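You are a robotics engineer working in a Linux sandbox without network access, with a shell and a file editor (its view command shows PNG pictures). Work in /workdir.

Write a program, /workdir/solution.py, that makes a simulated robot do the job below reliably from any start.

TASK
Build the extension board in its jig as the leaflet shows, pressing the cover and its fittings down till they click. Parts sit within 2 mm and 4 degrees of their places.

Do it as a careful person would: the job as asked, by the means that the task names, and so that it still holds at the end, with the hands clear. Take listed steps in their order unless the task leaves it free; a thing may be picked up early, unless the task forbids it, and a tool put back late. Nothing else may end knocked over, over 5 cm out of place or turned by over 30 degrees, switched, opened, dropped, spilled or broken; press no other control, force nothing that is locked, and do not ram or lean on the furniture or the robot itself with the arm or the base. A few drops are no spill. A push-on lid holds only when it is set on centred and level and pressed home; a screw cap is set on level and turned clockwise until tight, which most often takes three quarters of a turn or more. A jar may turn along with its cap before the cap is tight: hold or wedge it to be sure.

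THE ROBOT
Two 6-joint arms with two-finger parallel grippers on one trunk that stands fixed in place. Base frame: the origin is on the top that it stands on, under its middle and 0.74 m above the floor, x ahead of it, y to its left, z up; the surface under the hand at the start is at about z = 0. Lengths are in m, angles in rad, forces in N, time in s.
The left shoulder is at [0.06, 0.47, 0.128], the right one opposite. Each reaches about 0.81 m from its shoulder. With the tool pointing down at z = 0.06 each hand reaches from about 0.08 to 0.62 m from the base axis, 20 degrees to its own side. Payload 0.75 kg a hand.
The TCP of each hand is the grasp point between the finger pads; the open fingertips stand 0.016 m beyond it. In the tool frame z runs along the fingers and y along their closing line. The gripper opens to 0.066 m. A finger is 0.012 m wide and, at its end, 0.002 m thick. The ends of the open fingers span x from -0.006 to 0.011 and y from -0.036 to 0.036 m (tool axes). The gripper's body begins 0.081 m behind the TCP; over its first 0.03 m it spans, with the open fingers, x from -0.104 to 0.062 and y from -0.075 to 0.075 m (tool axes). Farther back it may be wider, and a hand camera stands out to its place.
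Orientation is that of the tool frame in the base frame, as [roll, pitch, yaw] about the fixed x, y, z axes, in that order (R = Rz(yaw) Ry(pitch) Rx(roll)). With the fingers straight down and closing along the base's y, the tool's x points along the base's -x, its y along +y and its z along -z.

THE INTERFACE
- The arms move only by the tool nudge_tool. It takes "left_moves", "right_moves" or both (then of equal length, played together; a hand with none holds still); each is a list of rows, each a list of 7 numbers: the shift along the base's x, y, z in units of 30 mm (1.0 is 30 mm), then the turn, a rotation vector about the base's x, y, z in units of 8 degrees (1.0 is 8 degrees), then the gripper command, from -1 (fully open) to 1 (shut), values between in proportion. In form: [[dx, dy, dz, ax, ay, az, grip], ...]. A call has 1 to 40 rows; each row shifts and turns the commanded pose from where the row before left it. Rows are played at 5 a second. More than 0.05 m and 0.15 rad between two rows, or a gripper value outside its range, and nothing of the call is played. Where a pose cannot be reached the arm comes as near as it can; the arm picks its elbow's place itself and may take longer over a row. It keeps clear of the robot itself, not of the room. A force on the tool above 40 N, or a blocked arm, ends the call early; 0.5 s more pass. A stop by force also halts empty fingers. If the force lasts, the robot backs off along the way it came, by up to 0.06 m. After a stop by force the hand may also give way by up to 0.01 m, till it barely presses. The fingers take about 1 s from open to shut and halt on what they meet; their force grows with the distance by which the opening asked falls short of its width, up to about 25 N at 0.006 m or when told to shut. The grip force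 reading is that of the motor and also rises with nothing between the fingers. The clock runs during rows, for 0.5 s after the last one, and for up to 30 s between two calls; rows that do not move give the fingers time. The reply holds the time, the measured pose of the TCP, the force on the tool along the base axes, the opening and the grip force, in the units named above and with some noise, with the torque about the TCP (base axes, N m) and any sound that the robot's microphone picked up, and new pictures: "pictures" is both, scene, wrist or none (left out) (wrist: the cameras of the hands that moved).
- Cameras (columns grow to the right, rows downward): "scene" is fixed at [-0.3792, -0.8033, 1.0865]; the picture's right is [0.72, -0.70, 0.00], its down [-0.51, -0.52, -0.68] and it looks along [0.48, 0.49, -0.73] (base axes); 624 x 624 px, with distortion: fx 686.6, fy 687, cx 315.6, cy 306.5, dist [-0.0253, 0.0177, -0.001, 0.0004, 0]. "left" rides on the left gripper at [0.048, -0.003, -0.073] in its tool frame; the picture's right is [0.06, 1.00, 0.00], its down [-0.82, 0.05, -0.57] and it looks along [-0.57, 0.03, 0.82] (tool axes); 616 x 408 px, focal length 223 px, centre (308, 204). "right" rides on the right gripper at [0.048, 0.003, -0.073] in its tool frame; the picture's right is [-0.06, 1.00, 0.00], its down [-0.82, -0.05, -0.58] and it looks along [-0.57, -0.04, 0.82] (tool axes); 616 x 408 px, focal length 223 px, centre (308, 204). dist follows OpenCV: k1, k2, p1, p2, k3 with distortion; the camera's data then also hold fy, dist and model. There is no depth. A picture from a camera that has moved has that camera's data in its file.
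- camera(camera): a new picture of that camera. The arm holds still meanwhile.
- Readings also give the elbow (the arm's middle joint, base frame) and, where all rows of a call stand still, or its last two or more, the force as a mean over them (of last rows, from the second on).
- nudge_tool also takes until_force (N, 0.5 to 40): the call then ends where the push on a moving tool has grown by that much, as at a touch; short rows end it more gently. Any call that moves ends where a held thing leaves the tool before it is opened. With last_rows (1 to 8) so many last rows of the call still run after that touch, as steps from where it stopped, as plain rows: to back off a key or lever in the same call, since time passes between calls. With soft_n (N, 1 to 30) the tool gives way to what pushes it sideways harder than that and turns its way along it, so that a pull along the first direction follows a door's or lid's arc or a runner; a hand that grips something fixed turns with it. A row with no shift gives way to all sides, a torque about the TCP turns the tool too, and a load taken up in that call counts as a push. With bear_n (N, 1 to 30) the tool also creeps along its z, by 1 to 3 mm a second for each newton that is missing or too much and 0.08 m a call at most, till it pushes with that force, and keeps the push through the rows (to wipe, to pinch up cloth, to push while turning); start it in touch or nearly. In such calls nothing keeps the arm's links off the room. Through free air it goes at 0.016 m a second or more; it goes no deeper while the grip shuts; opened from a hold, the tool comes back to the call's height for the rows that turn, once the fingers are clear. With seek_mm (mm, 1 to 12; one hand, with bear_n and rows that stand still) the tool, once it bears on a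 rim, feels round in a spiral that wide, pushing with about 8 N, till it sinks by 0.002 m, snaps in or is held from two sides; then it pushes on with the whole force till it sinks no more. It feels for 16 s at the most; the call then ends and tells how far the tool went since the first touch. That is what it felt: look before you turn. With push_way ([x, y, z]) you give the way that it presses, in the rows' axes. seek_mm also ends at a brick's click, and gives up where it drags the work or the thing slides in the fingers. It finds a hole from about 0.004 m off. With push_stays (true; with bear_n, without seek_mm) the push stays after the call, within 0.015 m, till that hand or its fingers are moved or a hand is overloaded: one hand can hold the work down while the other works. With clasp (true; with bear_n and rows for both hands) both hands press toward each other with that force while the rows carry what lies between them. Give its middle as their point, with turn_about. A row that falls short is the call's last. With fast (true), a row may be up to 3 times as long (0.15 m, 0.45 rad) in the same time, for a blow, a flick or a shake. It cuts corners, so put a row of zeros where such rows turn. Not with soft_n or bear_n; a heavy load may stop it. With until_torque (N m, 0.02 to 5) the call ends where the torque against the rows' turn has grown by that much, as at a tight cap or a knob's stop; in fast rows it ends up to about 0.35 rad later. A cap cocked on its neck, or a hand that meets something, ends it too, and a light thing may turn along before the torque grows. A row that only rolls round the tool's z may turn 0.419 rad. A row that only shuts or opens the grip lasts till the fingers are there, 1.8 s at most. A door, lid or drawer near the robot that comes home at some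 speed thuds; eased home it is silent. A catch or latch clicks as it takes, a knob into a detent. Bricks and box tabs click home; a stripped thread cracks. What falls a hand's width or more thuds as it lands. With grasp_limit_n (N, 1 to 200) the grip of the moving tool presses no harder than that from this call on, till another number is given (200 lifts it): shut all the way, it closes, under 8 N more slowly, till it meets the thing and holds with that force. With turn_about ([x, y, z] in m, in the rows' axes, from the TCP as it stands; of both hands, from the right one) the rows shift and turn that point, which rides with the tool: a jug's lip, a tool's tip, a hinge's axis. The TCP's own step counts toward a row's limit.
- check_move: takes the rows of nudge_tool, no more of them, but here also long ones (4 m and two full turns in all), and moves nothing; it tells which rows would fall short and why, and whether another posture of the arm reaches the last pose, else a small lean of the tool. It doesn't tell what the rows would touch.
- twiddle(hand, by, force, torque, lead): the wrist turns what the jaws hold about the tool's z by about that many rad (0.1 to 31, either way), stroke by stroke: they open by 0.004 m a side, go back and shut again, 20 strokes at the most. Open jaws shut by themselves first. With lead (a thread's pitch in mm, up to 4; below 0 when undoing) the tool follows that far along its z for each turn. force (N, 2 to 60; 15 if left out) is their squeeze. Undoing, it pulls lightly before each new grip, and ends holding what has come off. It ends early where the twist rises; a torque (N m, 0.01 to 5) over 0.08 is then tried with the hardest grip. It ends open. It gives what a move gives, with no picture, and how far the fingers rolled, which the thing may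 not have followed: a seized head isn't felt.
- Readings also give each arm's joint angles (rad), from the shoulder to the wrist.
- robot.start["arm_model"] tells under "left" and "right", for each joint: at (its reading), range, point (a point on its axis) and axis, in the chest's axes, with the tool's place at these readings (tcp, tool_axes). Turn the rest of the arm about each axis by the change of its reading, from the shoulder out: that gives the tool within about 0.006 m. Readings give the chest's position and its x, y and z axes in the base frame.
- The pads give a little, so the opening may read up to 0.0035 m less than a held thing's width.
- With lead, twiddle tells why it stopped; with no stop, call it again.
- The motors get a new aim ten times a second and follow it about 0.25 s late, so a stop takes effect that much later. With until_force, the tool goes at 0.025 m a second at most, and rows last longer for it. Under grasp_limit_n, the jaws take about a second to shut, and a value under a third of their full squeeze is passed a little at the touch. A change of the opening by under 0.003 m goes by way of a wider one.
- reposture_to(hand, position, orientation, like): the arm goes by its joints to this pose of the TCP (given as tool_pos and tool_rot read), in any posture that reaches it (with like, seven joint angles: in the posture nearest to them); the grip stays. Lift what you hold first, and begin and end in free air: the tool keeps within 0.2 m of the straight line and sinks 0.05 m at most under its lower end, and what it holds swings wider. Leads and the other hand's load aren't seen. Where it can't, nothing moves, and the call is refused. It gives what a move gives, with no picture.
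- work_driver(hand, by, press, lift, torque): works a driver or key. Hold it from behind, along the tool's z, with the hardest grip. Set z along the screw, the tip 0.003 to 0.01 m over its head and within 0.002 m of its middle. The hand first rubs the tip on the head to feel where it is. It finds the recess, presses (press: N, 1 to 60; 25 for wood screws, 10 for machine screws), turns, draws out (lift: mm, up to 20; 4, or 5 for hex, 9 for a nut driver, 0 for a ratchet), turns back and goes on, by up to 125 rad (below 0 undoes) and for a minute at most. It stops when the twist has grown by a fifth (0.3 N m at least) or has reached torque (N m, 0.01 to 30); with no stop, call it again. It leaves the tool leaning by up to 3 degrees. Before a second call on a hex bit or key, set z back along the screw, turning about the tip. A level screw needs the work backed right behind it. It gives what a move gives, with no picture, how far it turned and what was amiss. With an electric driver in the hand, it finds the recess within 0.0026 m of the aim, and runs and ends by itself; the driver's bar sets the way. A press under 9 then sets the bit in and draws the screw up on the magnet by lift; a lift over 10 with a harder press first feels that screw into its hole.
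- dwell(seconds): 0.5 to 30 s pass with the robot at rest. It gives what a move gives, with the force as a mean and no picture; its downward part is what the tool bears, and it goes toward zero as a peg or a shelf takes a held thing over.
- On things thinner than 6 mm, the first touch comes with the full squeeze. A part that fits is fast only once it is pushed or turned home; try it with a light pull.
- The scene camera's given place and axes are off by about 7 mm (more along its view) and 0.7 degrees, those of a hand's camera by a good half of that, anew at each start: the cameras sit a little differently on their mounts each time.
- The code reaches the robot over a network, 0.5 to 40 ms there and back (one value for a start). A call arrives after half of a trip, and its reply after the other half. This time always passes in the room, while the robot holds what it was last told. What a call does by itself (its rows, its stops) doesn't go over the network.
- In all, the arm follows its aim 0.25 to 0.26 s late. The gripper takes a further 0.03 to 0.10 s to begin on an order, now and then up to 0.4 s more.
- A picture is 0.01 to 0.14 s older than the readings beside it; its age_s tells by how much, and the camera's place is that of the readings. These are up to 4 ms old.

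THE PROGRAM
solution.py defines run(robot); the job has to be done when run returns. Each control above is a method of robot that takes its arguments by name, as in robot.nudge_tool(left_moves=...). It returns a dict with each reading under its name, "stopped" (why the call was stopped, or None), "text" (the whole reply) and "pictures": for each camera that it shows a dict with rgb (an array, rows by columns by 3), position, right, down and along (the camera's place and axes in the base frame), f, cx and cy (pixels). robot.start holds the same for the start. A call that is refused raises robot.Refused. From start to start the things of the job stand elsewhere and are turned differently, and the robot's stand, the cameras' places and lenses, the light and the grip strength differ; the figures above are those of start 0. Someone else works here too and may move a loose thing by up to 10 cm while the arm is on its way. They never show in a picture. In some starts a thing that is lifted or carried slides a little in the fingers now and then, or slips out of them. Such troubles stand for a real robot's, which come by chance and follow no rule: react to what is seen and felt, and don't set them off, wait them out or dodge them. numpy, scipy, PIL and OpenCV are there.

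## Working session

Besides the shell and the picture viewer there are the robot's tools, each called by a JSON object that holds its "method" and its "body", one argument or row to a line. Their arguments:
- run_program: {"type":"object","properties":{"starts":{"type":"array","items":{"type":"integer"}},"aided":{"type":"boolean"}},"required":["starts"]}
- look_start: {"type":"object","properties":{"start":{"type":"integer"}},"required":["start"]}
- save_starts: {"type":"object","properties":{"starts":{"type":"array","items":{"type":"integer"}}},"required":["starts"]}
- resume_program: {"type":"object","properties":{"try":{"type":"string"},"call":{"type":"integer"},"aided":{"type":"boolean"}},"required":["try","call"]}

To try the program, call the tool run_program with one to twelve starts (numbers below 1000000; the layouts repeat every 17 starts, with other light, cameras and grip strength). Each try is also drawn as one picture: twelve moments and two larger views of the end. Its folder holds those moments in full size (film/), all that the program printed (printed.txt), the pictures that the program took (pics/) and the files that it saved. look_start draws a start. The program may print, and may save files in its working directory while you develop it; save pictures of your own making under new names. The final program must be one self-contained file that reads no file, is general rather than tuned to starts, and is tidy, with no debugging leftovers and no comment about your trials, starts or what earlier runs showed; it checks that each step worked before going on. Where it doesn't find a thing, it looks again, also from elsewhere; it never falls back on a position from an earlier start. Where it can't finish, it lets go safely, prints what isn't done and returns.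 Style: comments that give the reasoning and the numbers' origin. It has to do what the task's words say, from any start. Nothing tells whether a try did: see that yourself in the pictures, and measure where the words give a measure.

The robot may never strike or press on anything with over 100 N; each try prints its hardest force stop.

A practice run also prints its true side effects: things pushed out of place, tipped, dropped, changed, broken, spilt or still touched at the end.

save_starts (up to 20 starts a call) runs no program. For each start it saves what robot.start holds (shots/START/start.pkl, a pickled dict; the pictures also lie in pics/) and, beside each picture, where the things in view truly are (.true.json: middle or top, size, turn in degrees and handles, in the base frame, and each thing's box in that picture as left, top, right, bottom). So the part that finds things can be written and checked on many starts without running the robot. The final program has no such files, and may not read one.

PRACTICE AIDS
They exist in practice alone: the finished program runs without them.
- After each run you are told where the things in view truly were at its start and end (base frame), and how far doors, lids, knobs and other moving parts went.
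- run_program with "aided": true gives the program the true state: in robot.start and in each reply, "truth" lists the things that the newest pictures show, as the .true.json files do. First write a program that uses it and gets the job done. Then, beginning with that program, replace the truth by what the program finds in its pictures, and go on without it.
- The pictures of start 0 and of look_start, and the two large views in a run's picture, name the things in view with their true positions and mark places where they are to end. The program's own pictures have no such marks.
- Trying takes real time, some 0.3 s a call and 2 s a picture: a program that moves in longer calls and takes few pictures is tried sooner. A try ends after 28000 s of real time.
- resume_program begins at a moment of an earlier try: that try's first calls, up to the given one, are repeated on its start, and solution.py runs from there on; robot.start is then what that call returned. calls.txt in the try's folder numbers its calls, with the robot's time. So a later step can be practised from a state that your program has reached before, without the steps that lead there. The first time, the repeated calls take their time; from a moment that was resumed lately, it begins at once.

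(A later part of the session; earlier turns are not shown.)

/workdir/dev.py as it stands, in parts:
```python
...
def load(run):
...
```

```bash
cd /workdir; ls; ls src runs; wc -l src/*; cat src/a_geom.py src/b_mesh.py
```

```text
__pycache__
crop.py
dev.py
kin0.py
mont.py
pics
runs
shots
solution.py
src
start0
t1.py
t2.py
t3.py
v
vis.py
runs:
002_start5
003_start5
004_start2
004_start5
005_start5
006_start0
006_start2
006_start7

src:
a_geom.py
b_mesh.py
c_models.py
d_vision.py
   72 src/a_geom.py
   71 src/b_mesh.py
   14 src/c_models.py
  234 src/d_vision.py
  391 total
import itertools

import cv2
import numpy as np
from scipy import ndimage
from scipy.spatial.transform import Rotation

DEG = np.pi / 180


# ---------------------------------------------------------------------------------------------
# Poses: 4 x 4 matrices in mm. A twist is [shift in mm, rotation vector in rad].
# ---------------------------------------------------------------------------------------------

def rot(vector):
    return cv2.Rodrigues(np.array(vector, float))[0]


def pose(place=(0, 0, 0), turn=None):
    T = np.eye(4)
    T[:3, 3] = place
    if turn is not None:
        T[:3, :3] = turn
    return T


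def flat(x, y, z=0.0, yaw=0.0):
    return pose((x, y, z), rot((0, 0, yaw)))


def inv(T):
    return pose(-T[:3, :3].T @ T[:3, 3], T[:3, :3].T)


def carry(T, points):
    return np.asarray(points, float) @ T[:3, :3].T + T[:3, 3]


def rotvec(R):
    return Rotation.from_matrix(R).as_rotvec()


def from_twist(twist):
    return pose(twist[:3], rot(twist[3:6]))


def to_twist(T):
    return np.r_[T[:3, 3], rotvec(T[:3, :3])]


def adjoint(T):
    """Turns a twist given in the frame T into the same motion in T's parent frame."""
    A = np.kron(np.eye(2), T[:3, :3])
    A[:3, 3:] = np.cross(T[:3, 3], T[:3, :3], axisb=0, axisc=0)
    return A


def yaw_of(T):
    return np.arctan2(T[1, 0] - T[0, 1], T[0, 0] + T[1, 1])


def tilt_of(T):
    return np.arccos(np.clip(T[2, 2], -1, 1))


def wrap(angle):
    return (angle + np.pi) % (2 * np.pi) - np.pi


def spread(shift, turn):
    """Covariance of a twist from standard deviations in mm and degrees."""
    return np.diag(np.r_[np.broadcast_to(shift, 3), np.broadcast_to(turn, 3) * DEG] ** 2)
from a_geom import *
#<
# ---------------------------------------------------------------------------------------------
# Meshes
# ---------------------------------------------------------------------------------------------

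def oblong(length, width, z, x=0.0, y=0.0, radius=0.0):
    """A level, anticlockwise outline; rounded corners get two facets each."""
    points = []
    for quarter, (sx, sy) in enumerate(((1, 1), (-1, 1), (-1, -1), (1, -1))):
        for angle in (np.array([0, 0.5, 1]) + quarter) * np.pi / 2 if radius else [0]:
            points.append([x + sx * (length / 2 - radius) + radius * np.cos(angle),
                           y + sy * (width / 2 - radius) + radius * np.sin(angle), z])
    return np.array(points)


def circle(radius, z, x=0.0, y=0.0, sides=16):
    angles = np.arange(sides) * 2 * np.pi / sides
    radius = radius * (1 + (np.pi / sides) ** 2 / 3)  # gives the polygon the circle's area
    return np.c_[x + radius * np.cos(angles), y + radius * np.sin(angles), np.full(sides, z)]


class Mesh:
    """Convex coloured faces, some with convex holes, and the edges between them."""

    def __init__(self):
        self.faces, self.colours = [], []

    def face(self, outline, colour, holes=()):
        self.faces.append([np.asarray(outline, float), *holes])
        self.colours.append(colour)

    def skin(self, rings, colour):
        """Walls between outlines. Going upward they face out, going downward they line a hole."""
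        for low, high in zip(rings, rings[1:]):
            for i in range(len(low)):
                self.face([low[i - 1], low[i], high[i], high[i - 1]], colour)

    def solid(self, rings, colour, holes=()):
        self.face(rings[0][::-1], colour)
        self.skin(rings, colour)
        self.face(rings[-1], colour, holes)

    def box(self, length, width, bottom, top, colour, x=0.0, y=0.0):
        self.solid([oblong(length, width, z, x, y) for z in (bottom, top)], colour)

    def done(self):
        self.colours = np.array(self.colours, float)
        outlines = [rings[0] for rings in self.faces]
        normals = np.array([np.cross(o, np.roll(o, -1, 0)).sum(0) for o in outlines])
        self.normals = normals / np.linalg.norm(normals, axis=1)[:, None]
        self.anchors = np.array([o[0] for o in outlines])
        rings = [ring for face in self.faces for ring in face]
        self.corners = np.vstack(rings)
        self.successors = np.vstack([np.roll(ring, -1, 0) for ring in rings])
        bounds = np.cumsum([0] + [len(ring) for ring in rings])
        spans = iter(zip(bounds, bounds[1:]))
        self.spans = [[slice(*next(spans)) for _ in face] for face in self.faces]
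        self.starts = np.array([span[0].start for span in self.spans])
        shared = {}
        for f, span in enumerate(self.spans):
            for i in range(span[0].start, span[-1].stop):
                ends = (tuple(self.corners[i].round(3)), tuple(self.successors[i].round(3)))
                shared.setdefault(frozenset(ends), []).append((i, f))
        self.edges = np.array([users[0][0] for users in shared.values()])
        self.sides = np.array([(users[0][1], users[-1][1]) for users in shared.values()])
        a, b = self.sides.T
        self.sharp = ((a == b) | ((self.normals[a] * self.normals[b]).sum(1) < 0.8)
                      | (self.colours[a] != self.colours[b]).any(1))
        self.low, self.high = self.corners.min(0), self.corners.max(0)
        return self
```

```bash
cd /workdir; cat src/c_models.py src/d_vision.py; cat vis.py t1.py dev.py
```

```text
from b_mesh import *
#<
TABLE = (105, 140, 110)
WOOD, DARK, RED, STEEL = (160, 105, 45), (50, 48, 48), (195, 45, 40), (125, 120, 115)
WHITE, BLUE, ORANGE, YELLOW = (215, 213, 205), (70, 145, 220), (230, 130, 50), (220, 175, 30)
GREEN, BRASS = (40, 130, 55), (125, 105, 30)
def dim(c,k): return tuple(k*np.array(c))
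P=dict(jl=336,jw=104,jh=8,jr=2, sl=262,sw=58,sh=12,sr=4, cl=262,cw=58,ch=28,cr=4)
def models(P):
    M={}
    m=Mesh(); m.solid([oblong(P['jl'],P['jw'],z,radius=P['jr']) for z in (0,P['jh'])],WOOD); M['jig']=m.done()
    m=Mesh(); m.solid([oblong(P['sl'],P['sw'],z,radius=P['sr']) for z in (0,P['sh'])],WHITE); M['shell']=m.done()
    m=Mesh(); m.solid([oblong(P['cl'],P['cw'],z,radius=P['cr']) for z in (0,P['ch'])],BLUE); M['cover']=m.done()
    return M
from c_models import *
#<
# ---------------------------------------------------------------------------------------------
# Fitting meshes to a picture. Across every visible edge of a mesh, the colour profile that the
# meshes predict is slid over the picture's; the pose that explains most matches is then sought.
# ---------------------------------------------------------------------------------------------

STEP = 0.5   # px between the points of a profile
HALF = 7     # points on each side of an edge that a predicted profile has


class View:
    """One picture of a hand camera. `camera` is its best known pose in the base frame."""

    def __init__(self, picture, camera):
        self.rgb = np.asarray(picture["rgb"], np.float32)[..., :3]
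        self.f = picture["f"]
        self.centre = np.array([picture["cx"], picture["cy"]]) - 0.5  # pixel middles are whole
        self.size = np.array(self.rgb.shape[1::-1])
        self.camera = camera
        self.hidden = np.zeros(self.rgb.shape[:2], bool)

    def project(self, points):
        return points[..., :2] / np.maximum(points[..., 2:], 1e-3) * self.f + self.centre

    def rays(self, uv):
        uv = np.asarray(uv, float)
        return np.concatenate([(uv - self.centre) / self.f, np.ones(uv.shape[:-1] + (1,))], -1)

    def ground(self, uv, z):
        """Where the rays through these pixels meet the level plane at height z."""
        rays = self.rays(uv) @ self.camera[:3, :3].T
        reach = (z - self.camera[2, 3]) / np.minimum(rays[..., 2:], -1e-3)
        return self.camera[:3, 3] + rays * reach

    def shows(self, uv, margin=1):
        inside = ((uv >= margin) & (uv <= self.size - 1 - margin)).all(-1)
        pixel = np.clip(np.round(uv), 0, self.size - 1).astype(int)
        return inside & ~self.hidden[pixel[..., 1], pixel[..., 0]]

    def sample(self, uv):
        uv = uv.astype(np.float32)
        return cv2.remap(self.rgb, uv[..., 0], uv[..., 1], cv2.INTER_CUBIC,
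                         borderMode=cv2.BORDER_REPLICATE)

    def cast(self, scene, uv):
        """Colour, depth and index of what `scene` (mesh, pose in camera) shows at these pixels."""
        order = np.argsort(uv[:, 0])
        u, v = uv[order].T
        rays = self.rays(uv[order])
        colour = np.tile(np.array(TABLE, float), (len(u), 1))
        depth, owner = np.full(len(u), np.inf), np.full(len(u), -1)
        for index, (mesh, T) in enumerate(scene):
            corners = carry(T, mesh.corners)
            normals = mesh.normals @ T[:3, :3].T
            offsets = (normals * carry(T, mesh.anchors)).sum(1)
            pixels = self.project(corners)
            low = np.minimum.reduceat(pixels, mesh.starts)
            high = np.maximum.reduceat(pixels, mesh.starts)
            first, last = np.searchsorted(u, low[:, 0]), np.searchsorted(u, high[:, 0])
            wanted = ((offsets < 0) & (last > first) & (high[:, 1] > v.min()) & (low[:, 1] < v.max())
                      & (np.maximum.reduceat(corners[:, 2], mesh.starts) > 1))
            if not wanted.any():
                continue
            walls = np.cross(corners, carry(T, mesh.successors))
            # The light comes from above: upright faces show about half as bright as level ones.
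            shade = 0.5 + 0.5 * np.clip(normals @ self.camera[2, :3], -0.3, 1)
            for f in np.flatnonzero(wanted):
                rows = v[first[f]:last[f]]
                hit = first[f] + np.flatnonzero((rows >= low[f, 1]) & (rows <= high[f, 1]))
                for k, span in enumerate(mesh.spans[f]):
                    if len(hit):
                        hit = hit[((rays[hit] @ walls[span].T).max(1) <= 0) == (k == 0)]
                if len(hit):
                    along = offsets[f] / (rays[hit] @ normals[f])
                    nearer = along < depth[hit]
                    hit = hit[nearer]
                    depth[hit], owner[hit] = along[nearer], index
                    colour[hit] = mesh.colours[f] * shade[f]
        back = np.argsort(order)
        return colour[back], depth[back], owner[back]

    def edge_points(self, mesh, T, spacing):
        """Points on the outline and creases of a mesh, with the edge's normal in the picture."""
        eye = inv(T)[:3, 3]
        facing = ((eye - mesh.anchors) * mesh.normals).sum(1) > 0
        seen = facing[mesh.sides].sum(1)
        edges = mesh.edges[(seen == 1) | ((seen == 2) & mesh.sharp)]
        a, b = mesh.corners[edges], mesh.successors[edges]
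        # Steps of at most 0.5 mm are thinned to the wanted spacing, which is in pixels.
        counts = np.ceil(np.linalg.norm(b - a, axis=1) / 0.5).astype(int)
        which = np.repeat(np.arange(len(edges)), counts)
        share = (np.arange(len(which)) - (np.cumsum(counts) - counts)[which] + 0.5) / counts[which]
        points = a[which] + (b - a)[which] * share[:, None]
        in_camera = carry(T, points)
        uv = self.project(in_camera)
        tangent = self.project(carry(T, points + ((b - a) / counts[:, None])[which])) - uv
        length = np.linalg.norm(tangent, axis=1) * ((in_camera[:, 2] > 15) & self.shows(uv, 3))
        keep = np.flatnonzero(np.diff(np.floor(np.cumsum(length) / spacing), prepend=0))
        normal = tangent[keep, ::-1] * [-1, 1] / length[keep, None]
        return points[keep], uv[keep], normal, edges[which[keep]], share[keep]


class Edges:
    """The visible edge points of one body, each with its match score at every offset."""

    def __init__(self, view, body, T, others, reach, spacing, most=450):
        self.view = view
        scene = [(mesh, T @ place) for mesh, place in body] + others
        found = [view.edge_points(mesh, T @ place, spacing) for mesh, place in body]
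        X = np.vstack([carry(place, f[0]) for (_, place), f in zip(body, found)])
        uv, normal, self.edge, self.share = (np.concatenate([f[k] for f in found]) for k in (1, 2, 3, 4))
        self.piece = np.repeat(np.arange(len(body)), [len(f[0]) for f in found])
        keep = np.arange(len(X))
        if len(X):
            beside = uv[:, None] + normal[:, None] * np.array([-0.1, 0.1])[:, None]
            colour, depth, _ = view.cast(scene, beside.reshape(-1, 2))
            keep = np.flatnonzero((depth.reshape(-1, 2).max(1) > carry(T, X)[:, 2] - 0.3)
                                  & (np.abs(colour[::2] - colour[1::2]).max(1) > 14)
                                  & view.shows(uv + 2.5 * normal) & view.shows(uv - 2.5 * normal))
        if len(keep) > most:
            keep = keep[np.linspace(0, len(keep) - 1, most).astype(int)]
        self.X, self.uv, self.normal = X[keep], uv[keep], normal[keep]
        self.edge, self.share, self.piece = self.edge[keep], self.share[keep], self.piece[keep]
        self.count = len(keep)
        if self.count:
            self._match(scene, int(reach / STEP))

    def _match(self, scene, reach):
        view, uv, normal = self.view, self.uv[:, None], self.normal[:, None]

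        def line(half):
            return uv + normal * ((np.arange(-half, half) + 0.5) * STEP)[:, None]

        predicted = view.cast(scene, line(HALF).reshape(-1, 2))[0].reshape(self.count, -1, 3)
        window = np.hanning(2 * HALF + 1)[1:-1, None] ** 0.5
        predicted = np.diff(ndimage.gaussian_filter1d(predicted, 0.8 / STEP, 1, mode="nearest"), axis=1)
        predicted *= window
        self.brighter = np.sign(predicted[:, HALF - 1].sum(1))
        expected = np.linalg.norm(predicted, axis=(1, 2)) + 1e-6
        points, tangent = line(HALF + reach), normal[..., ::-1] * [-1, 1]
        actual = np.diff(sum(view.sample(points + k * tangent) for k in (-0.8, 0, 0.8)) / 3, axis=1)
        actual *= view.shows(points)[:, 1:, None]
        slides = np.lib.stride_tricks.sliding_window_view(actual, 2 * HALF - 1, axis=1)
        match = np.einsum("nsct,ntc->ns", slides, predicted * window / expected[:, None, None])
        energy = np.einsum("nsct,nsct,t->ns", slides, slides, window[:, 0] ** 2)
        # Correlation, damped where the picture's edge is far weaker than predicted or than noise.
        floor = (0.15 * expected[:, None]) ** 2 + 3.0 ** 2
        self.score = np.maximum(match / np.sqrt(energy + floor), 0) ** 2
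        left, mid, right = match[:, :-2], match[:, 1:-1], match[:, 2:]
        peak = (mid > left) & (mid >= right)
        shift = 0.5 * (left - right) / np.minimum(left - 2 * mid + right, -1e-6)
        self.reach = reach
        self.peak_at = (np.arange(1 - reach, reach) + np.where(peak, shift, 0)) * STEP
        self.peak_score = np.where(peak, self.score[:, 1:-1], 0)

    def offsets(self, T):
        """How far the points have moved across their edges at pose T, and its derivative."""
        points = carry(T, self.X)
        moved = ((self.view.project(points) - self.uv) * self.normal).sum(1)
        pull = np.c_[self.normal, -(self.normal * points[:, :2]).sum(1) / points[:, 2]]
        pull = (pull * self.view.f / points[:, 2:]) @ T[:3, :3]
        return moved, np.c_[pull, np.cross(self.X, pull)]

    def nearest(self, moved, width):
        """For each point the best peak within about `width` px: its distance and its weight."""
        miss = self.peak_at - moved[:, None]
        weight = self.peak_score ** 2 * np.exp(-0.5 * (miss / width) ** 2)
        best = weight.argmax(1), np.arange(self.count)
        return miss[best[::-1]], weight[best[::-1]]


class Fit:
    """A body's pose in the camera, what the picture says about it, and how well it matches."""

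    def __init__(self, T):
        self.T, self.quality, self.count = T, 0.0, 0
        self.information, self.gradient = np.zeros((6, 6)), np.zeros(6)


def settle(edges, T, expected, stiffness, widths):
    """Robust Gauss-Newton steps from T, held to the expected pose by its uncertainty."""
    fit = Fit(T)
    for width in widths:
        moved, J = edges.offsets(fit.T)
        miss, weight = edges.nearest(moved, width)
        # Neighbouring points share their errors, so many of them count as only a few dozen.
        weight = weight / 0.25 ** 2 / (1 + weight.sum() / 40)
        fit.information, gradient = J.T @ (J * weight[:, None]), J.T @ (weight * miss)
        step = np.linalg.solve(fit.information + stiffness,
                               gradient - stiffness @ to_twist(inv(expected) @ fit.T))
        fit.T, fit.gradient = fit.T @ from_twist(step), gradient - fit.information @ step
    fit.quality = np.sqrt(edges.nearest(edges.offsets(fit.T)[0], 0.6)[1]).mean()
    fit.count, fit.edges = edges.count, edges
    off = to_twist(inv(expected) @ fit.T)
    fit.surprise = off @ stiffness @ off
    return fit


def fit_body(view, body, expected, doubt, others=(), spacing=2.5, rounds=2):
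    """Fits `body` (meshes with their places) near the `expected` pose in the camera's frame.

    `doubt` is the covariance of that pose as a twist in the body's frame, and `others` are meshes
    with poses in the camera's frame that hide the body or show behind it.
    """
    others, stiffness, fit = list(others), np.linalg.inv(doubt), Fit(expected)
    root = np.linalg.cholesky(doubt)
    middle = np.mean([carry(place, (m.low + m.high) / 2) for m, place in body], 0)
    blur = np.sqrt(np.linalg.eigvalsh(doubt[:3, :3])[-1]) * view.f / np.linalg.norm(carry(expected, middle))
    edges = Edges(view, body, expected, others, np.clip(3 * blur + 3, 5, 30), spacing, 250)
    if edges.count < 8:
        return fit
    # Many poses are tried on the score curves at once, in ever smaller clouds round the best.
    J = edges.offsets(expected)[1] @ root
    random, best = np.random.default_rng(0), np.zeros((1, 6))
    scale = max(np.sqrt((J ** 2).sum(1).mean()), 0.5)
    for size in (1.3, 0.5, 0.2, 0.08):
        if size < 1 and size * scale < 0.4:
            break
        tried = np.vstack([best, best[np.arange(900) % len(best)] + size * random.normal(size=(900, 6))])
        slack = int(np.clip(0.5 * size * scale / STEP, 1, 7))
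        curves = ndimage.gaussian_filter1d(ndimage.maximum_filter1d(edges.score, slack, 1), slack / 2, 1)
        at = np.round(tried @ J.T / STEP).astype(int) + edges.reach
        curves = np.pad(curves, ((0, 0), (1, 1)))
        merit = curves[np.arange(edges.count), np.clip(at + 1, 0, 2 * edges.reach + 2)].mean(1)
        best = tried[np.argsort(0.003 * (tried ** 2).sum(1) - merit)[:12]]
    fit = max((settle(edges, expected @ from_twist(root @ guess), expected, stiffness, (2, 1.5, 1, 0.7))
               for guess in best[:3]), key=lambda f: f.quality - 0.003 * f.surprise)
    for _ in range(rounds):
        edges = Edges(view, body, fit.T, others, 4, spacing)
        if edges.count < 8:
            return Fit(expected)
        fit = settle(edges, fit.T, expected, stiffness, (1.5, 1, 0.7, 0.5, 0.5))
    return fit
import sys; sys.path.insert(0,'/workdir/src')
from d_vision import *
import dev
np.set_printoptions(precision=2,suppress=True,linewidth=200)
def campose(p): 
    R=np.array([p['right'],p['down'],p['along']]).T
    return pose(np.array(p['position'])*1000,Rotation.from_matrix(R).as_matrix())
def overlay(view,items,scale=2,roi=None,fits=()):
    im=cv2.resize(np.clip(255*(view.rgb/255)**0.8,0,255).astype(np.uint8)[...,::-1],None,fx=scale,fy=scale,interpolation=cv2.INTER_CUBIC)
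    for f in fits:
        if not f.count: continue
        e=f.edges; mv,_=e.offsets(f.T); miss,w=e.nearest(mv,0.6)
        for uv,ww in zip(view.project(carry(f.T,e.X)),w):
            cv2.circle(im,tuple(np.round(((uv+.5)*scale-.5)*16).astype(int)),16,(0,255,255) if ww>0.1 else (255,0,255),-1,cv2.LINE_AA,4)
    for m,T in items:
        X,uv,n,_,_=view.edge_points(m,T,1.5)
        if not len(X): continue
        d=np.maximum(view.cast(items,uv+.1*n)[1],view.cast(items,uv-.1*n)[1])
        for p in uv[d>carry(T,X)[:,2]-.3]:
            cv2.circle(im,tuple(np.round(((p+.5)*scale-.5)*16).astype(int)),8,(255,255,0),-1,cv2.LINE_AA,4)
    if roi is not None:
        x0,y0,x1,y1=[int(a*scale) for a in roi]; im=im[max(y0,0):y1,max(x0,0):x1]
    return im
def render(view,scene):
    uv=np.stack(np.meshgrid(np.arange(view.size[0]),np.arange(view.size[1])),-1).reshape(-1,2).astype(float)
    return view.cast(scene,uv)[0].reshape(view.size[1],view.size[0],3)[...,::-1].astype(np.uint8)
def tile(ims,cols,out):
    H=max(i.shape[0] for i in ims); W=max(i.shape[1] for i in ims)
    ims=[cv2.copyMakeBorder(i,0,H-i.shape[0],0,W-i.shape[1],0) for i in ims]
    while len(ims)%cols: ims.append(ims[0]*0)
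    cv2.imwrite(out,np.vstack([np.hstack(ims[i:i+cols]) for i in range(0,len(ims),cols)]))
def rectify(view,T,z,x0,x1,y0,y1,k=6,grid=10):
    xs=np.arange(x0,x1,1/k); ys=np.arange(y1,y0,-1/k)
    g=np.stack(np.meshgrid(xs,ys),-1); g=np.concatenate([g,np.full(g.shape[:2]+(1,),z)],-1)
    im=np.clip(255*(np.clip(view.sample(view.project(carry(T,g))),0,255)/255)**.8,0,255).astype(np.uint8)[...,::-1].copy()
    for x in range(int(np.ceil(x0/grid))*grid,int(x1),grid):
        c=int(round((x-x0)*k)); im[::3,c]=(0,255,255); cv2.putText(im,str(x),(c+1,10),0,.35,(0,255,255))
    for y in range(int(np.ceil(y0/grid))*grid,int(y1),grid):
        c=int(round((y1-y)*k)); im[min(c,len(im)-1),::3]=(0,255,255); cv2.putText(im,str(y),(1,c-1),0,.35,(0,255,255))
    return im
from vis import *
import json,time
M=models(P)
def V(run,name):
    p=json.load(open(f'runs/{run}/pics/{name}.json')); p['rgb']=cv2.imread(f'runs/{run}/pics/{name}.png')[...,::-1]
    return View(p,campose(p))
if __name__=='__main__':
  ims=[];rs=[]
  for run,name,k,W,z in [('005_start5','048_left','shell',flat(331,299.5,0,-93*DEG),12),('005_start5','038_left','shell',flat(331,299.5,0,-93*DEG),12),('005_start5','101_right','cover',flat(429,-75,0,86*DEG),28),('003_start5','049_left','jig',flat(312,-55,0,-90*DEG),8)]:
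    v=V(run,name); T=inv(v.camera)@W
    doubt=spread([5,5,3],1)+adjoint(inv(T))@spread(4,2.5)@adjoint(inv(T)).T
    t=time.time(); f=fit_body(v,[(M[k],np.eye(4))],T,doubt); f=fit_body(v,[(M[k],np.eye(4))],f.T,doubt/9)
    print(name,f.quality,f.count,time.time()-t,to_twist(inv(v.camera)@W@inv(f.T))*[1,1,1,57,57,57])
    ims.append(overlay(v,[(M[k],T)],1.5,fits=[f])); rs.append(rectify(v,f.T,z,-175,175,-56 if k=='jig' else -34,56 if k=='jig' else 34,5))
  tile(ims,2,'v/a.png'); cv2.imwrite('v/b.png',np.vstack(rs))
"""Development helpers: logging proxy."""
import pickle, time, copy, numpy as np
class Logged:
    def __init__(s,robot):
        s._r=robot; s.Refused=robot.Refused; s.start=robot.start; s.log=[('start',{},s._slim(robot.start),None)]; s.note=None
    def _slim(s,r):
        r=dict(r)
        if r.get('pictures'):
            import cv2
            r['pictures']={c:{**{a:b for a,b in p.items() if a!='rgb'},'png':cv2.imencode('.png',np.ascontiguousarray(p['rgb']))[1]} for c,p in r['pictures'].items()}
        return r
    def __getattr__(s,n):
        def f(**k):
            try: r=getattr(s._r,n)(**k)
            except s.Refused as e:
                s.log.append((n,k,{'refused':str(e)},None)); raise
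            s.log.append((n,copy.deepcopy(k),s._slim(r),copy.deepcopy(s.note() if callable(s.note) else s.note))); return r
        return f
    def save(s): pickle.dump(s.log,open('log.pkl','wb'))
def load(run):
    import cv2
    L=pickle.load(open(f'/workdir/runs/{run}/log.pkl','rb'))
    class P(dict):
        def __missing__(s,k):
            if k=='rgb': return cv2.imdecode(s['png'],1)
            raise KeyError(k)
    for n,k,r,_ in L:
        if r.get('pictures'): r['pictures']={c:P(p) for c,p in r['pictures'].items()}
    return L
```

```bash
cd /workdir; cat solution.py kin0.py; cat mont.py crop.py
```

```text
import numpy as np, pickle, os, sys, time
sys.path.insert(0,'/workdir')
from kin0 import *
from dev import Logged
def run(robot):
    robot=Logged(robot); rng=np.random.default_rng(int(robot.start['left_tool_pos'][0]*1e4))
    H=['left','right']; K={h:Kin(robot.start,h) for h in H}
    tr={t['name']:t for t in robot.start['truth']}
    s=tr['small parts stand']['centre']; jig=np.array([s[0]-.105,s[1]-.37,0])
    def P(p,yaw,tilt=0,roll=0):
        T=np.eye(4);T[:3,:3]=(Rot.from_euler('ZYX',[yaw,tilt,roll],degrees=True)*Rot.from_euler('xyz',[np.pi,0,np.pi])).as_matrix();T[:3,3]=p;return T
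    def go(h,T,pic=True,g=-1):
        sg=-1 if h=='left' else 1
        w=T[:3,3]-0.2*T[:3,2]-[.06,-sg*.47,.128]
        if np.linalg.norm(w)>.595: return False
        a=np.arctan2(T[1,3]-0.47*(-sg),T[0,3]-.06); yaw=np.arctan2(-T[1,0],-T[0,0])
        q6=(sg*(a-yaw)+np.pi)%(2*np.pi)-np.pi
        if abs(q6)>2.8: return False
        robot.note=('abs',T)
        try: r=robot.reposture_to(hand=h,position=list(T[:3,3]),orientation=list(Rot.from_matrix(T[:3,:3]).as_euler('xyz')),like=[sg*a,0.3,0,1.3,0,1.4,q6])
        except robot.Refused as e:
            print('refused',T[:3,3],e); return False
        robot.note=('pic',T)
        if pic: robot.nudge_tool(**{h+'_moves':[[0]*6+[g]]*2},pictures='wrist')
        return True
    try:
        go('right',P([0.3,-0.4,0.2],0),False); go('left',P([0.3,0.4,0.2],0),False)
        for h,sy in (('left',1),('right',-1)):
            go(h,P([0.42,sy*.36,0.25],0,-25),False)
            for g in (-1,-.5,0,.4,.7,1,-1):
                robot.note=('finger',g)
                robot.nudge_tool(**{h+'_moves':[[0]*6+[g]]*5},pictures='wrist')
            n=0
            while n<22:
                yaw=rng.choice([-90,90,-90,90,0,rng.uniform(-180,180)])+rng.normal()*5
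                p=jig+[rng.uniform(-.04,.03),rng.uniform(-.13,.13),rng.uniform(.085,.17)]
                n+=go(h,P(p,yaw,rng.uniform(-10,15),rng.normal()*3))
            T=P(jig+[0,sy*.06,.09],sy*90)
            go(h,T)
            for ax in range(3):
                for d in (3,3,-3,-3,-3,-3,3,3):
                    row=[0]*6+[-1]; row[ax]=d/30; T=T.copy(); T[ax,3]+=d/1000; robot.note=('step',T)
                    robot.nudge_tool(**{h+'_moves':[row,[0]*6+[-1]]},pictures='wrist')
            c=np.array(tr['white lower shell' if h=='left' else 'strip stand']['centre'])
            n=0
            while n<10:
                n+=go(h,P(c+[rng.uniform(-.05,.05),rng.uniform(-.07,.07),rng.uniform(.08,.17)],rng.uniform(-180,180),rng.uniform(-5,15),rng.normal()*3))
            go(h,P([0.3,sy*0.4,0.2],0),False)
        # one hand looks at the other
        for yaw in (0,90,-90,45):
            go('left',P([jig[0],0.12,0.2],yaw),False)
            if yaw==0: go('right',P([jig[0],-0.06,0.22],90,-55),False)
            robot.note=('other',)
            robot.nudge_tool(right_moves=[[0]*6+[-1]]*2,pictures='both')
    finally:
        robot.save()
import numpy as np
from scipy.spatial.transform import Rotation as Rot
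IDX=[0,1,3,4,5,6]
class Kin:
    def __init__(s,start,h):
        m=start['arm_model'][h]; c=np.array([0,0,0.128])
        s.at=np.array(m['at'])[IDX]; s.pt=np.array(m['point'])[IDX]+c; ax=np.array(m['axis'])[IDX]; s.ax=ax/np.linalg.norm(ax,axis=1)[:,None]
        s.T0=np.eye(4); s.T0[:3,:3]=Rot.from_matrix(np.array(m['tool_axes']).T).as_matrix(); s.T0[:3,3]=np.array(m['tcp'])+c
        s.rng=np.array(m['range'])[IDX]
    def fk(s,q,jac=False):
        T=np.eye(4); A=[];P=[]
        for i in range(6):
            A.append(T[:3,:3]@s.ax[i]); P.append(T[:3,:3]@s.pt[i]+T[:3,3])
            R=Rot.from_rotvec(s.ax[i]*(q[i]-s.at[i])).as_matrix(); E=np.eye(4); E[:3,:3]=R; E[:3,3]=s.pt[i]-R@s.pt[i]; T=T@E
        T=T@s.T0
        if not jac: return T
        A=np.array(A);P=np.array(P)
        return T,np.vstack([np.cross(A,T[:3,3]-P).T,A.T]),A,P
    def ik(s,T,q):
        q=np.array(q,float)
        for _ in range(20):
            C,J,_,_=s.fk(q,True); e=np.r_[T[:3,3]-C[:3,3],Rot.from_matrix(T[:3,:3]@C[:3,:3].T).as_rotvec()]
            q+=np.linalg.solve(J.T@J+1e-8*np.eye(6),J.T@e)
        return q
def tool(r,h):
    T=np.eye(4);T[:3,:3]=Rot.from_euler('xyz',r[h+'_tool_rot']).as_matrix();T[:3,3]=r[h+'_tool_pos'];return T
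def qs(r,h): return np.array(r[h+'_joint angles'])[IDX]
import sys,cv2,numpy as np
out=sys.argv[1]; cols=int(sys.argv[2]); sc=float(sys.argv[3]); fs=sys.argv[4:]
ims=[]
for f in fs:
    im=cv2.imread(f); im=cv2.resize(im,None,fx=sc,fy=sc,interpolation=cv2.INTER_CUBIC if sc>=1 else cv2.INTER_AREA)
    cv2.putText(im,f.split('/')[-1],(5,im.shape[0]-8),0,0.5,(0,255,255),1); ims.append(im)
H=max(i.shape[0] for i in ims); W=max(i.shape[1] for i in ims)
ims=[cv2.copyMakeBorder(i,0,H-i.shape[0],0,W-i.shape[1],0) for i in ims]
while len(ims)%cols: ims.append(ims[0]*0)
cv2.imwrite(out,np.vstack([np.hstack(ims[i:i+cols]) for i in range(0,len(ims),cols)]))
import sys,cv2,numpy as np
# crop.py out cols size zoomsize file:cx:cy[:size] ...
out=sys.argv[1]; cols=int(sys.argv[2]); S=int(sys.argv[3]); Z=int(sys.argv[4]); ims=[]
for a in sys.argv[5:]:
    p=a.split(':'); im=cv2.imread(p[0]); cx,cy=float(p[1]),float(p[2]); s=float(p[3]) if len(p)>3 else S
    k=Z/s; M=np.array([[k,0,Z/2-k*cx],[0,k,Z/2-k*cy]])
    c=cv2.warpAffine(im,M,(Z,Z),flags=cv2.INTER_CUBIC)
    c=(255*(c/255.)**0.7).astype(np.uint8)
    cv2.putText(c,p[0].split('/')[-1][:8],(5,Z-8),0,0.5,(0,255,255),1); ims.append(c)
while len(ims)%cols: ims.append(ims[0]*0)
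cv2.imwrite(out,np.vstack([np.hstack(ims[i:i+cols]) for i in range(0,len(ims),cols)]))
```

```bash
cd /workdir; ls runs/005_start5 runs/006_start0; ls runs/005_start5/pics | grep png | tr '\n' ' '; cat shots/5/pics/000_scene.true.json | python3 -c "
import json,sys
d=json.load(sys.stdin)
for t in (d if isinstance(d,list) else d.get('things',d)): print(t)"; ls shots/5 shots/5/pics
```

```text
runs/005_start5:
calls.txt
film
film.png
log.pkl
pics
printed.txt
solution.py

runs/006_start0:
calls.txt
film
film.png
log.pkl
pics
printed.txt
solution.py
000_left.png 000_right.png 000_scene.png 003_left.png 006_left.png 008_left.png 011_left.png 014_left.png 017_left.png 019_left.png 022_left.png 024_left.png 027_left.png 029_left.png 032_left.png 035_left.png 038_left.png 040_left.png 043_left.png 045_left.png 048_left.png 050_left.png 053_left.png 055_left.png 058_left.png 060_left.png 062_left.png 065_left.png 067_left.png 070_left.png 072_left.png 075_left.png 077_left.png 080_left.png 082_left.png 086_right.png 089_right.png 091_right.png 093_right.png 096_right.png 098_right.png 101_right.png 103_right.png 105_right.png 108_right.png 110_right.png 113_right.png 115_right.png 117_right.png 120_right.png 122_right.png 125_right.png 127_right.png 129_right.png 132_right.png 134_right.png 136_right.png 139_right.png 141_right.png {'name': 'white lower shell', 'centre': [0.331, 0.301, 0.011], 'size': [0.265, 0.058, 0.022], 'yaw': -93.0, 'tilt': 0, 'foot_top_z': [0.0, 0.022], 'box': [166, 394, 302, 523]}
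{'name': 'red contact strip', 'centre': [0.134, -0.303, 0.012], 'size': [0.176, 0.008, 0.023], 'yaw': 90.0, 'tilt': 0, 'foot_top_z': [0.0, 0.023], 'box': [479, 271, 510, 320]}
{'name': 'green contact strip', 'centre': [0.363, -0.375, 0.017], 'size': [0.176, 0.008, 0.023], 'yaw': -90.0, 'tilt': 0, 'foot_top_z': [0.005, 0.028], 'box': [393, 228, 417, 256]}
{'name': 'black contact strip', 'centre': [0.421, -0.517, 0.012], 'size': [0.176, 0.008, 0.023], 'yaw': 180.0, 'tilt': 0, 'foot_top_z': [0.0, 0.023], 'box': [392, 212, 439, 227]}
{'name': 'terminal block', 'centre': [0.519, 0.222, 0.01], 'size': [0.018, 0.032, 0.019], 'yaw': -2.0, 'tilt': 0, 'foot_top_z': [0.0, 0.019], 'box': [157, 373, 178, 396]}
{'name': 'blue cover', 'centre': [0.429, -0.075, 0.014], 'size': [0.262, 0.058, 0.028], 'yaw': 86.0, 'tilt': 0, 'foot_top_z': [0.0, 0.028], 'box': [249, 274, 328, 354]}
{'name': 'socket insert', 'centre': [0.545, -0.38, 0.01], 'size': [0.04, 0.046, 0.019], 'yaw': 5.0, 'tilt': 0, 'foot_top_z': [0.0, 0.019], 'box': [312, 218, 327, 235]}
{'name': 'socket insert', 'centre': [0.434, -0.278, 0.01], 'size': [0.04, 0.046, 0.019], 'yaw': -86.0, 'tilt': 0, 'foot_top_z': [0.0, 0.019]}
{'name': 'socket insert', 'centre': [0.451, -0.381, 0.01], 'size': [0.04, 0.046, 0.019], 'yaw': 62.0, 'tilt': 0, 'foot_top_z': [0.0, 0.019]}
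{'name': 'socket insert', 'centre': [0.506, -0.564, 0.01], 'size': [0.04, 0.046, 0.019], 'yaw': -86.0, 'tilt': 0, 'foot_top_z': [0.0, 0.019]}
{'name': 'switch module', 'centre': [0.199, 0.234, 0.011], 'size': [0.019, 0.028, 0.022], 'yaw': -130.0, 'tilt': 0, 'foot_top_z': [0.0, 0.022], 'box': [330, 444, 339, 465]}
{'name': 'fuse holder', 'centre': [0.207, 0.136, 0.011], 'size': [0.014, 0.014, 0.021], 'yaw': -52.0, 'tilt': 0, 'foot_top_z': [0.0, 0.021]}
{'name': 'pilot lens', 'centre': [0.524, 0.336, 0.01], 'size': [0.012, 0.012, 0.02], 'yaw': -61.0, 'tilt': 0, 'foot_top_z': [0.0, 0.021], 'box': [115, 418, 124, 431]}
{'name': 'leaflet', 'centre': [0.601, -0.04, 0.133], 'size': [0.42, 0.193, 0.265], 'yaw': -87.0, 'tilt': 0, 'foot_top_z': [0.0, 0.265], 'box': [105, 126, 308, 374]}
{'name': 'strip stand', 'centre': [0.33, -0.375, 0.006], 'size': [0.2, 0.1, 0.012], 'yaw': -90.0, 'tilt': 0, 'foot_top_z': [0.0, 0.012], 'box': [389, 225, 454, 283]}
{'name': 'small parts stand', 'centre': [0.405, 0.295, 0.007], 'size': [0.09, 0.04, 0.014], 'yaw': -90.0, 'tilt': 0, 'foot_top_z': [0.0, 0.014], 'box': [170, 411, 226, 461]}
shots/5:
pics
start.pkl

shots/5/pics:
000_left.json
000_left.png
000_left.true.json
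000_right.json
000_right.png
000_right.true.json
000_scene.json
000_scene.png
000_scene.true.json
```

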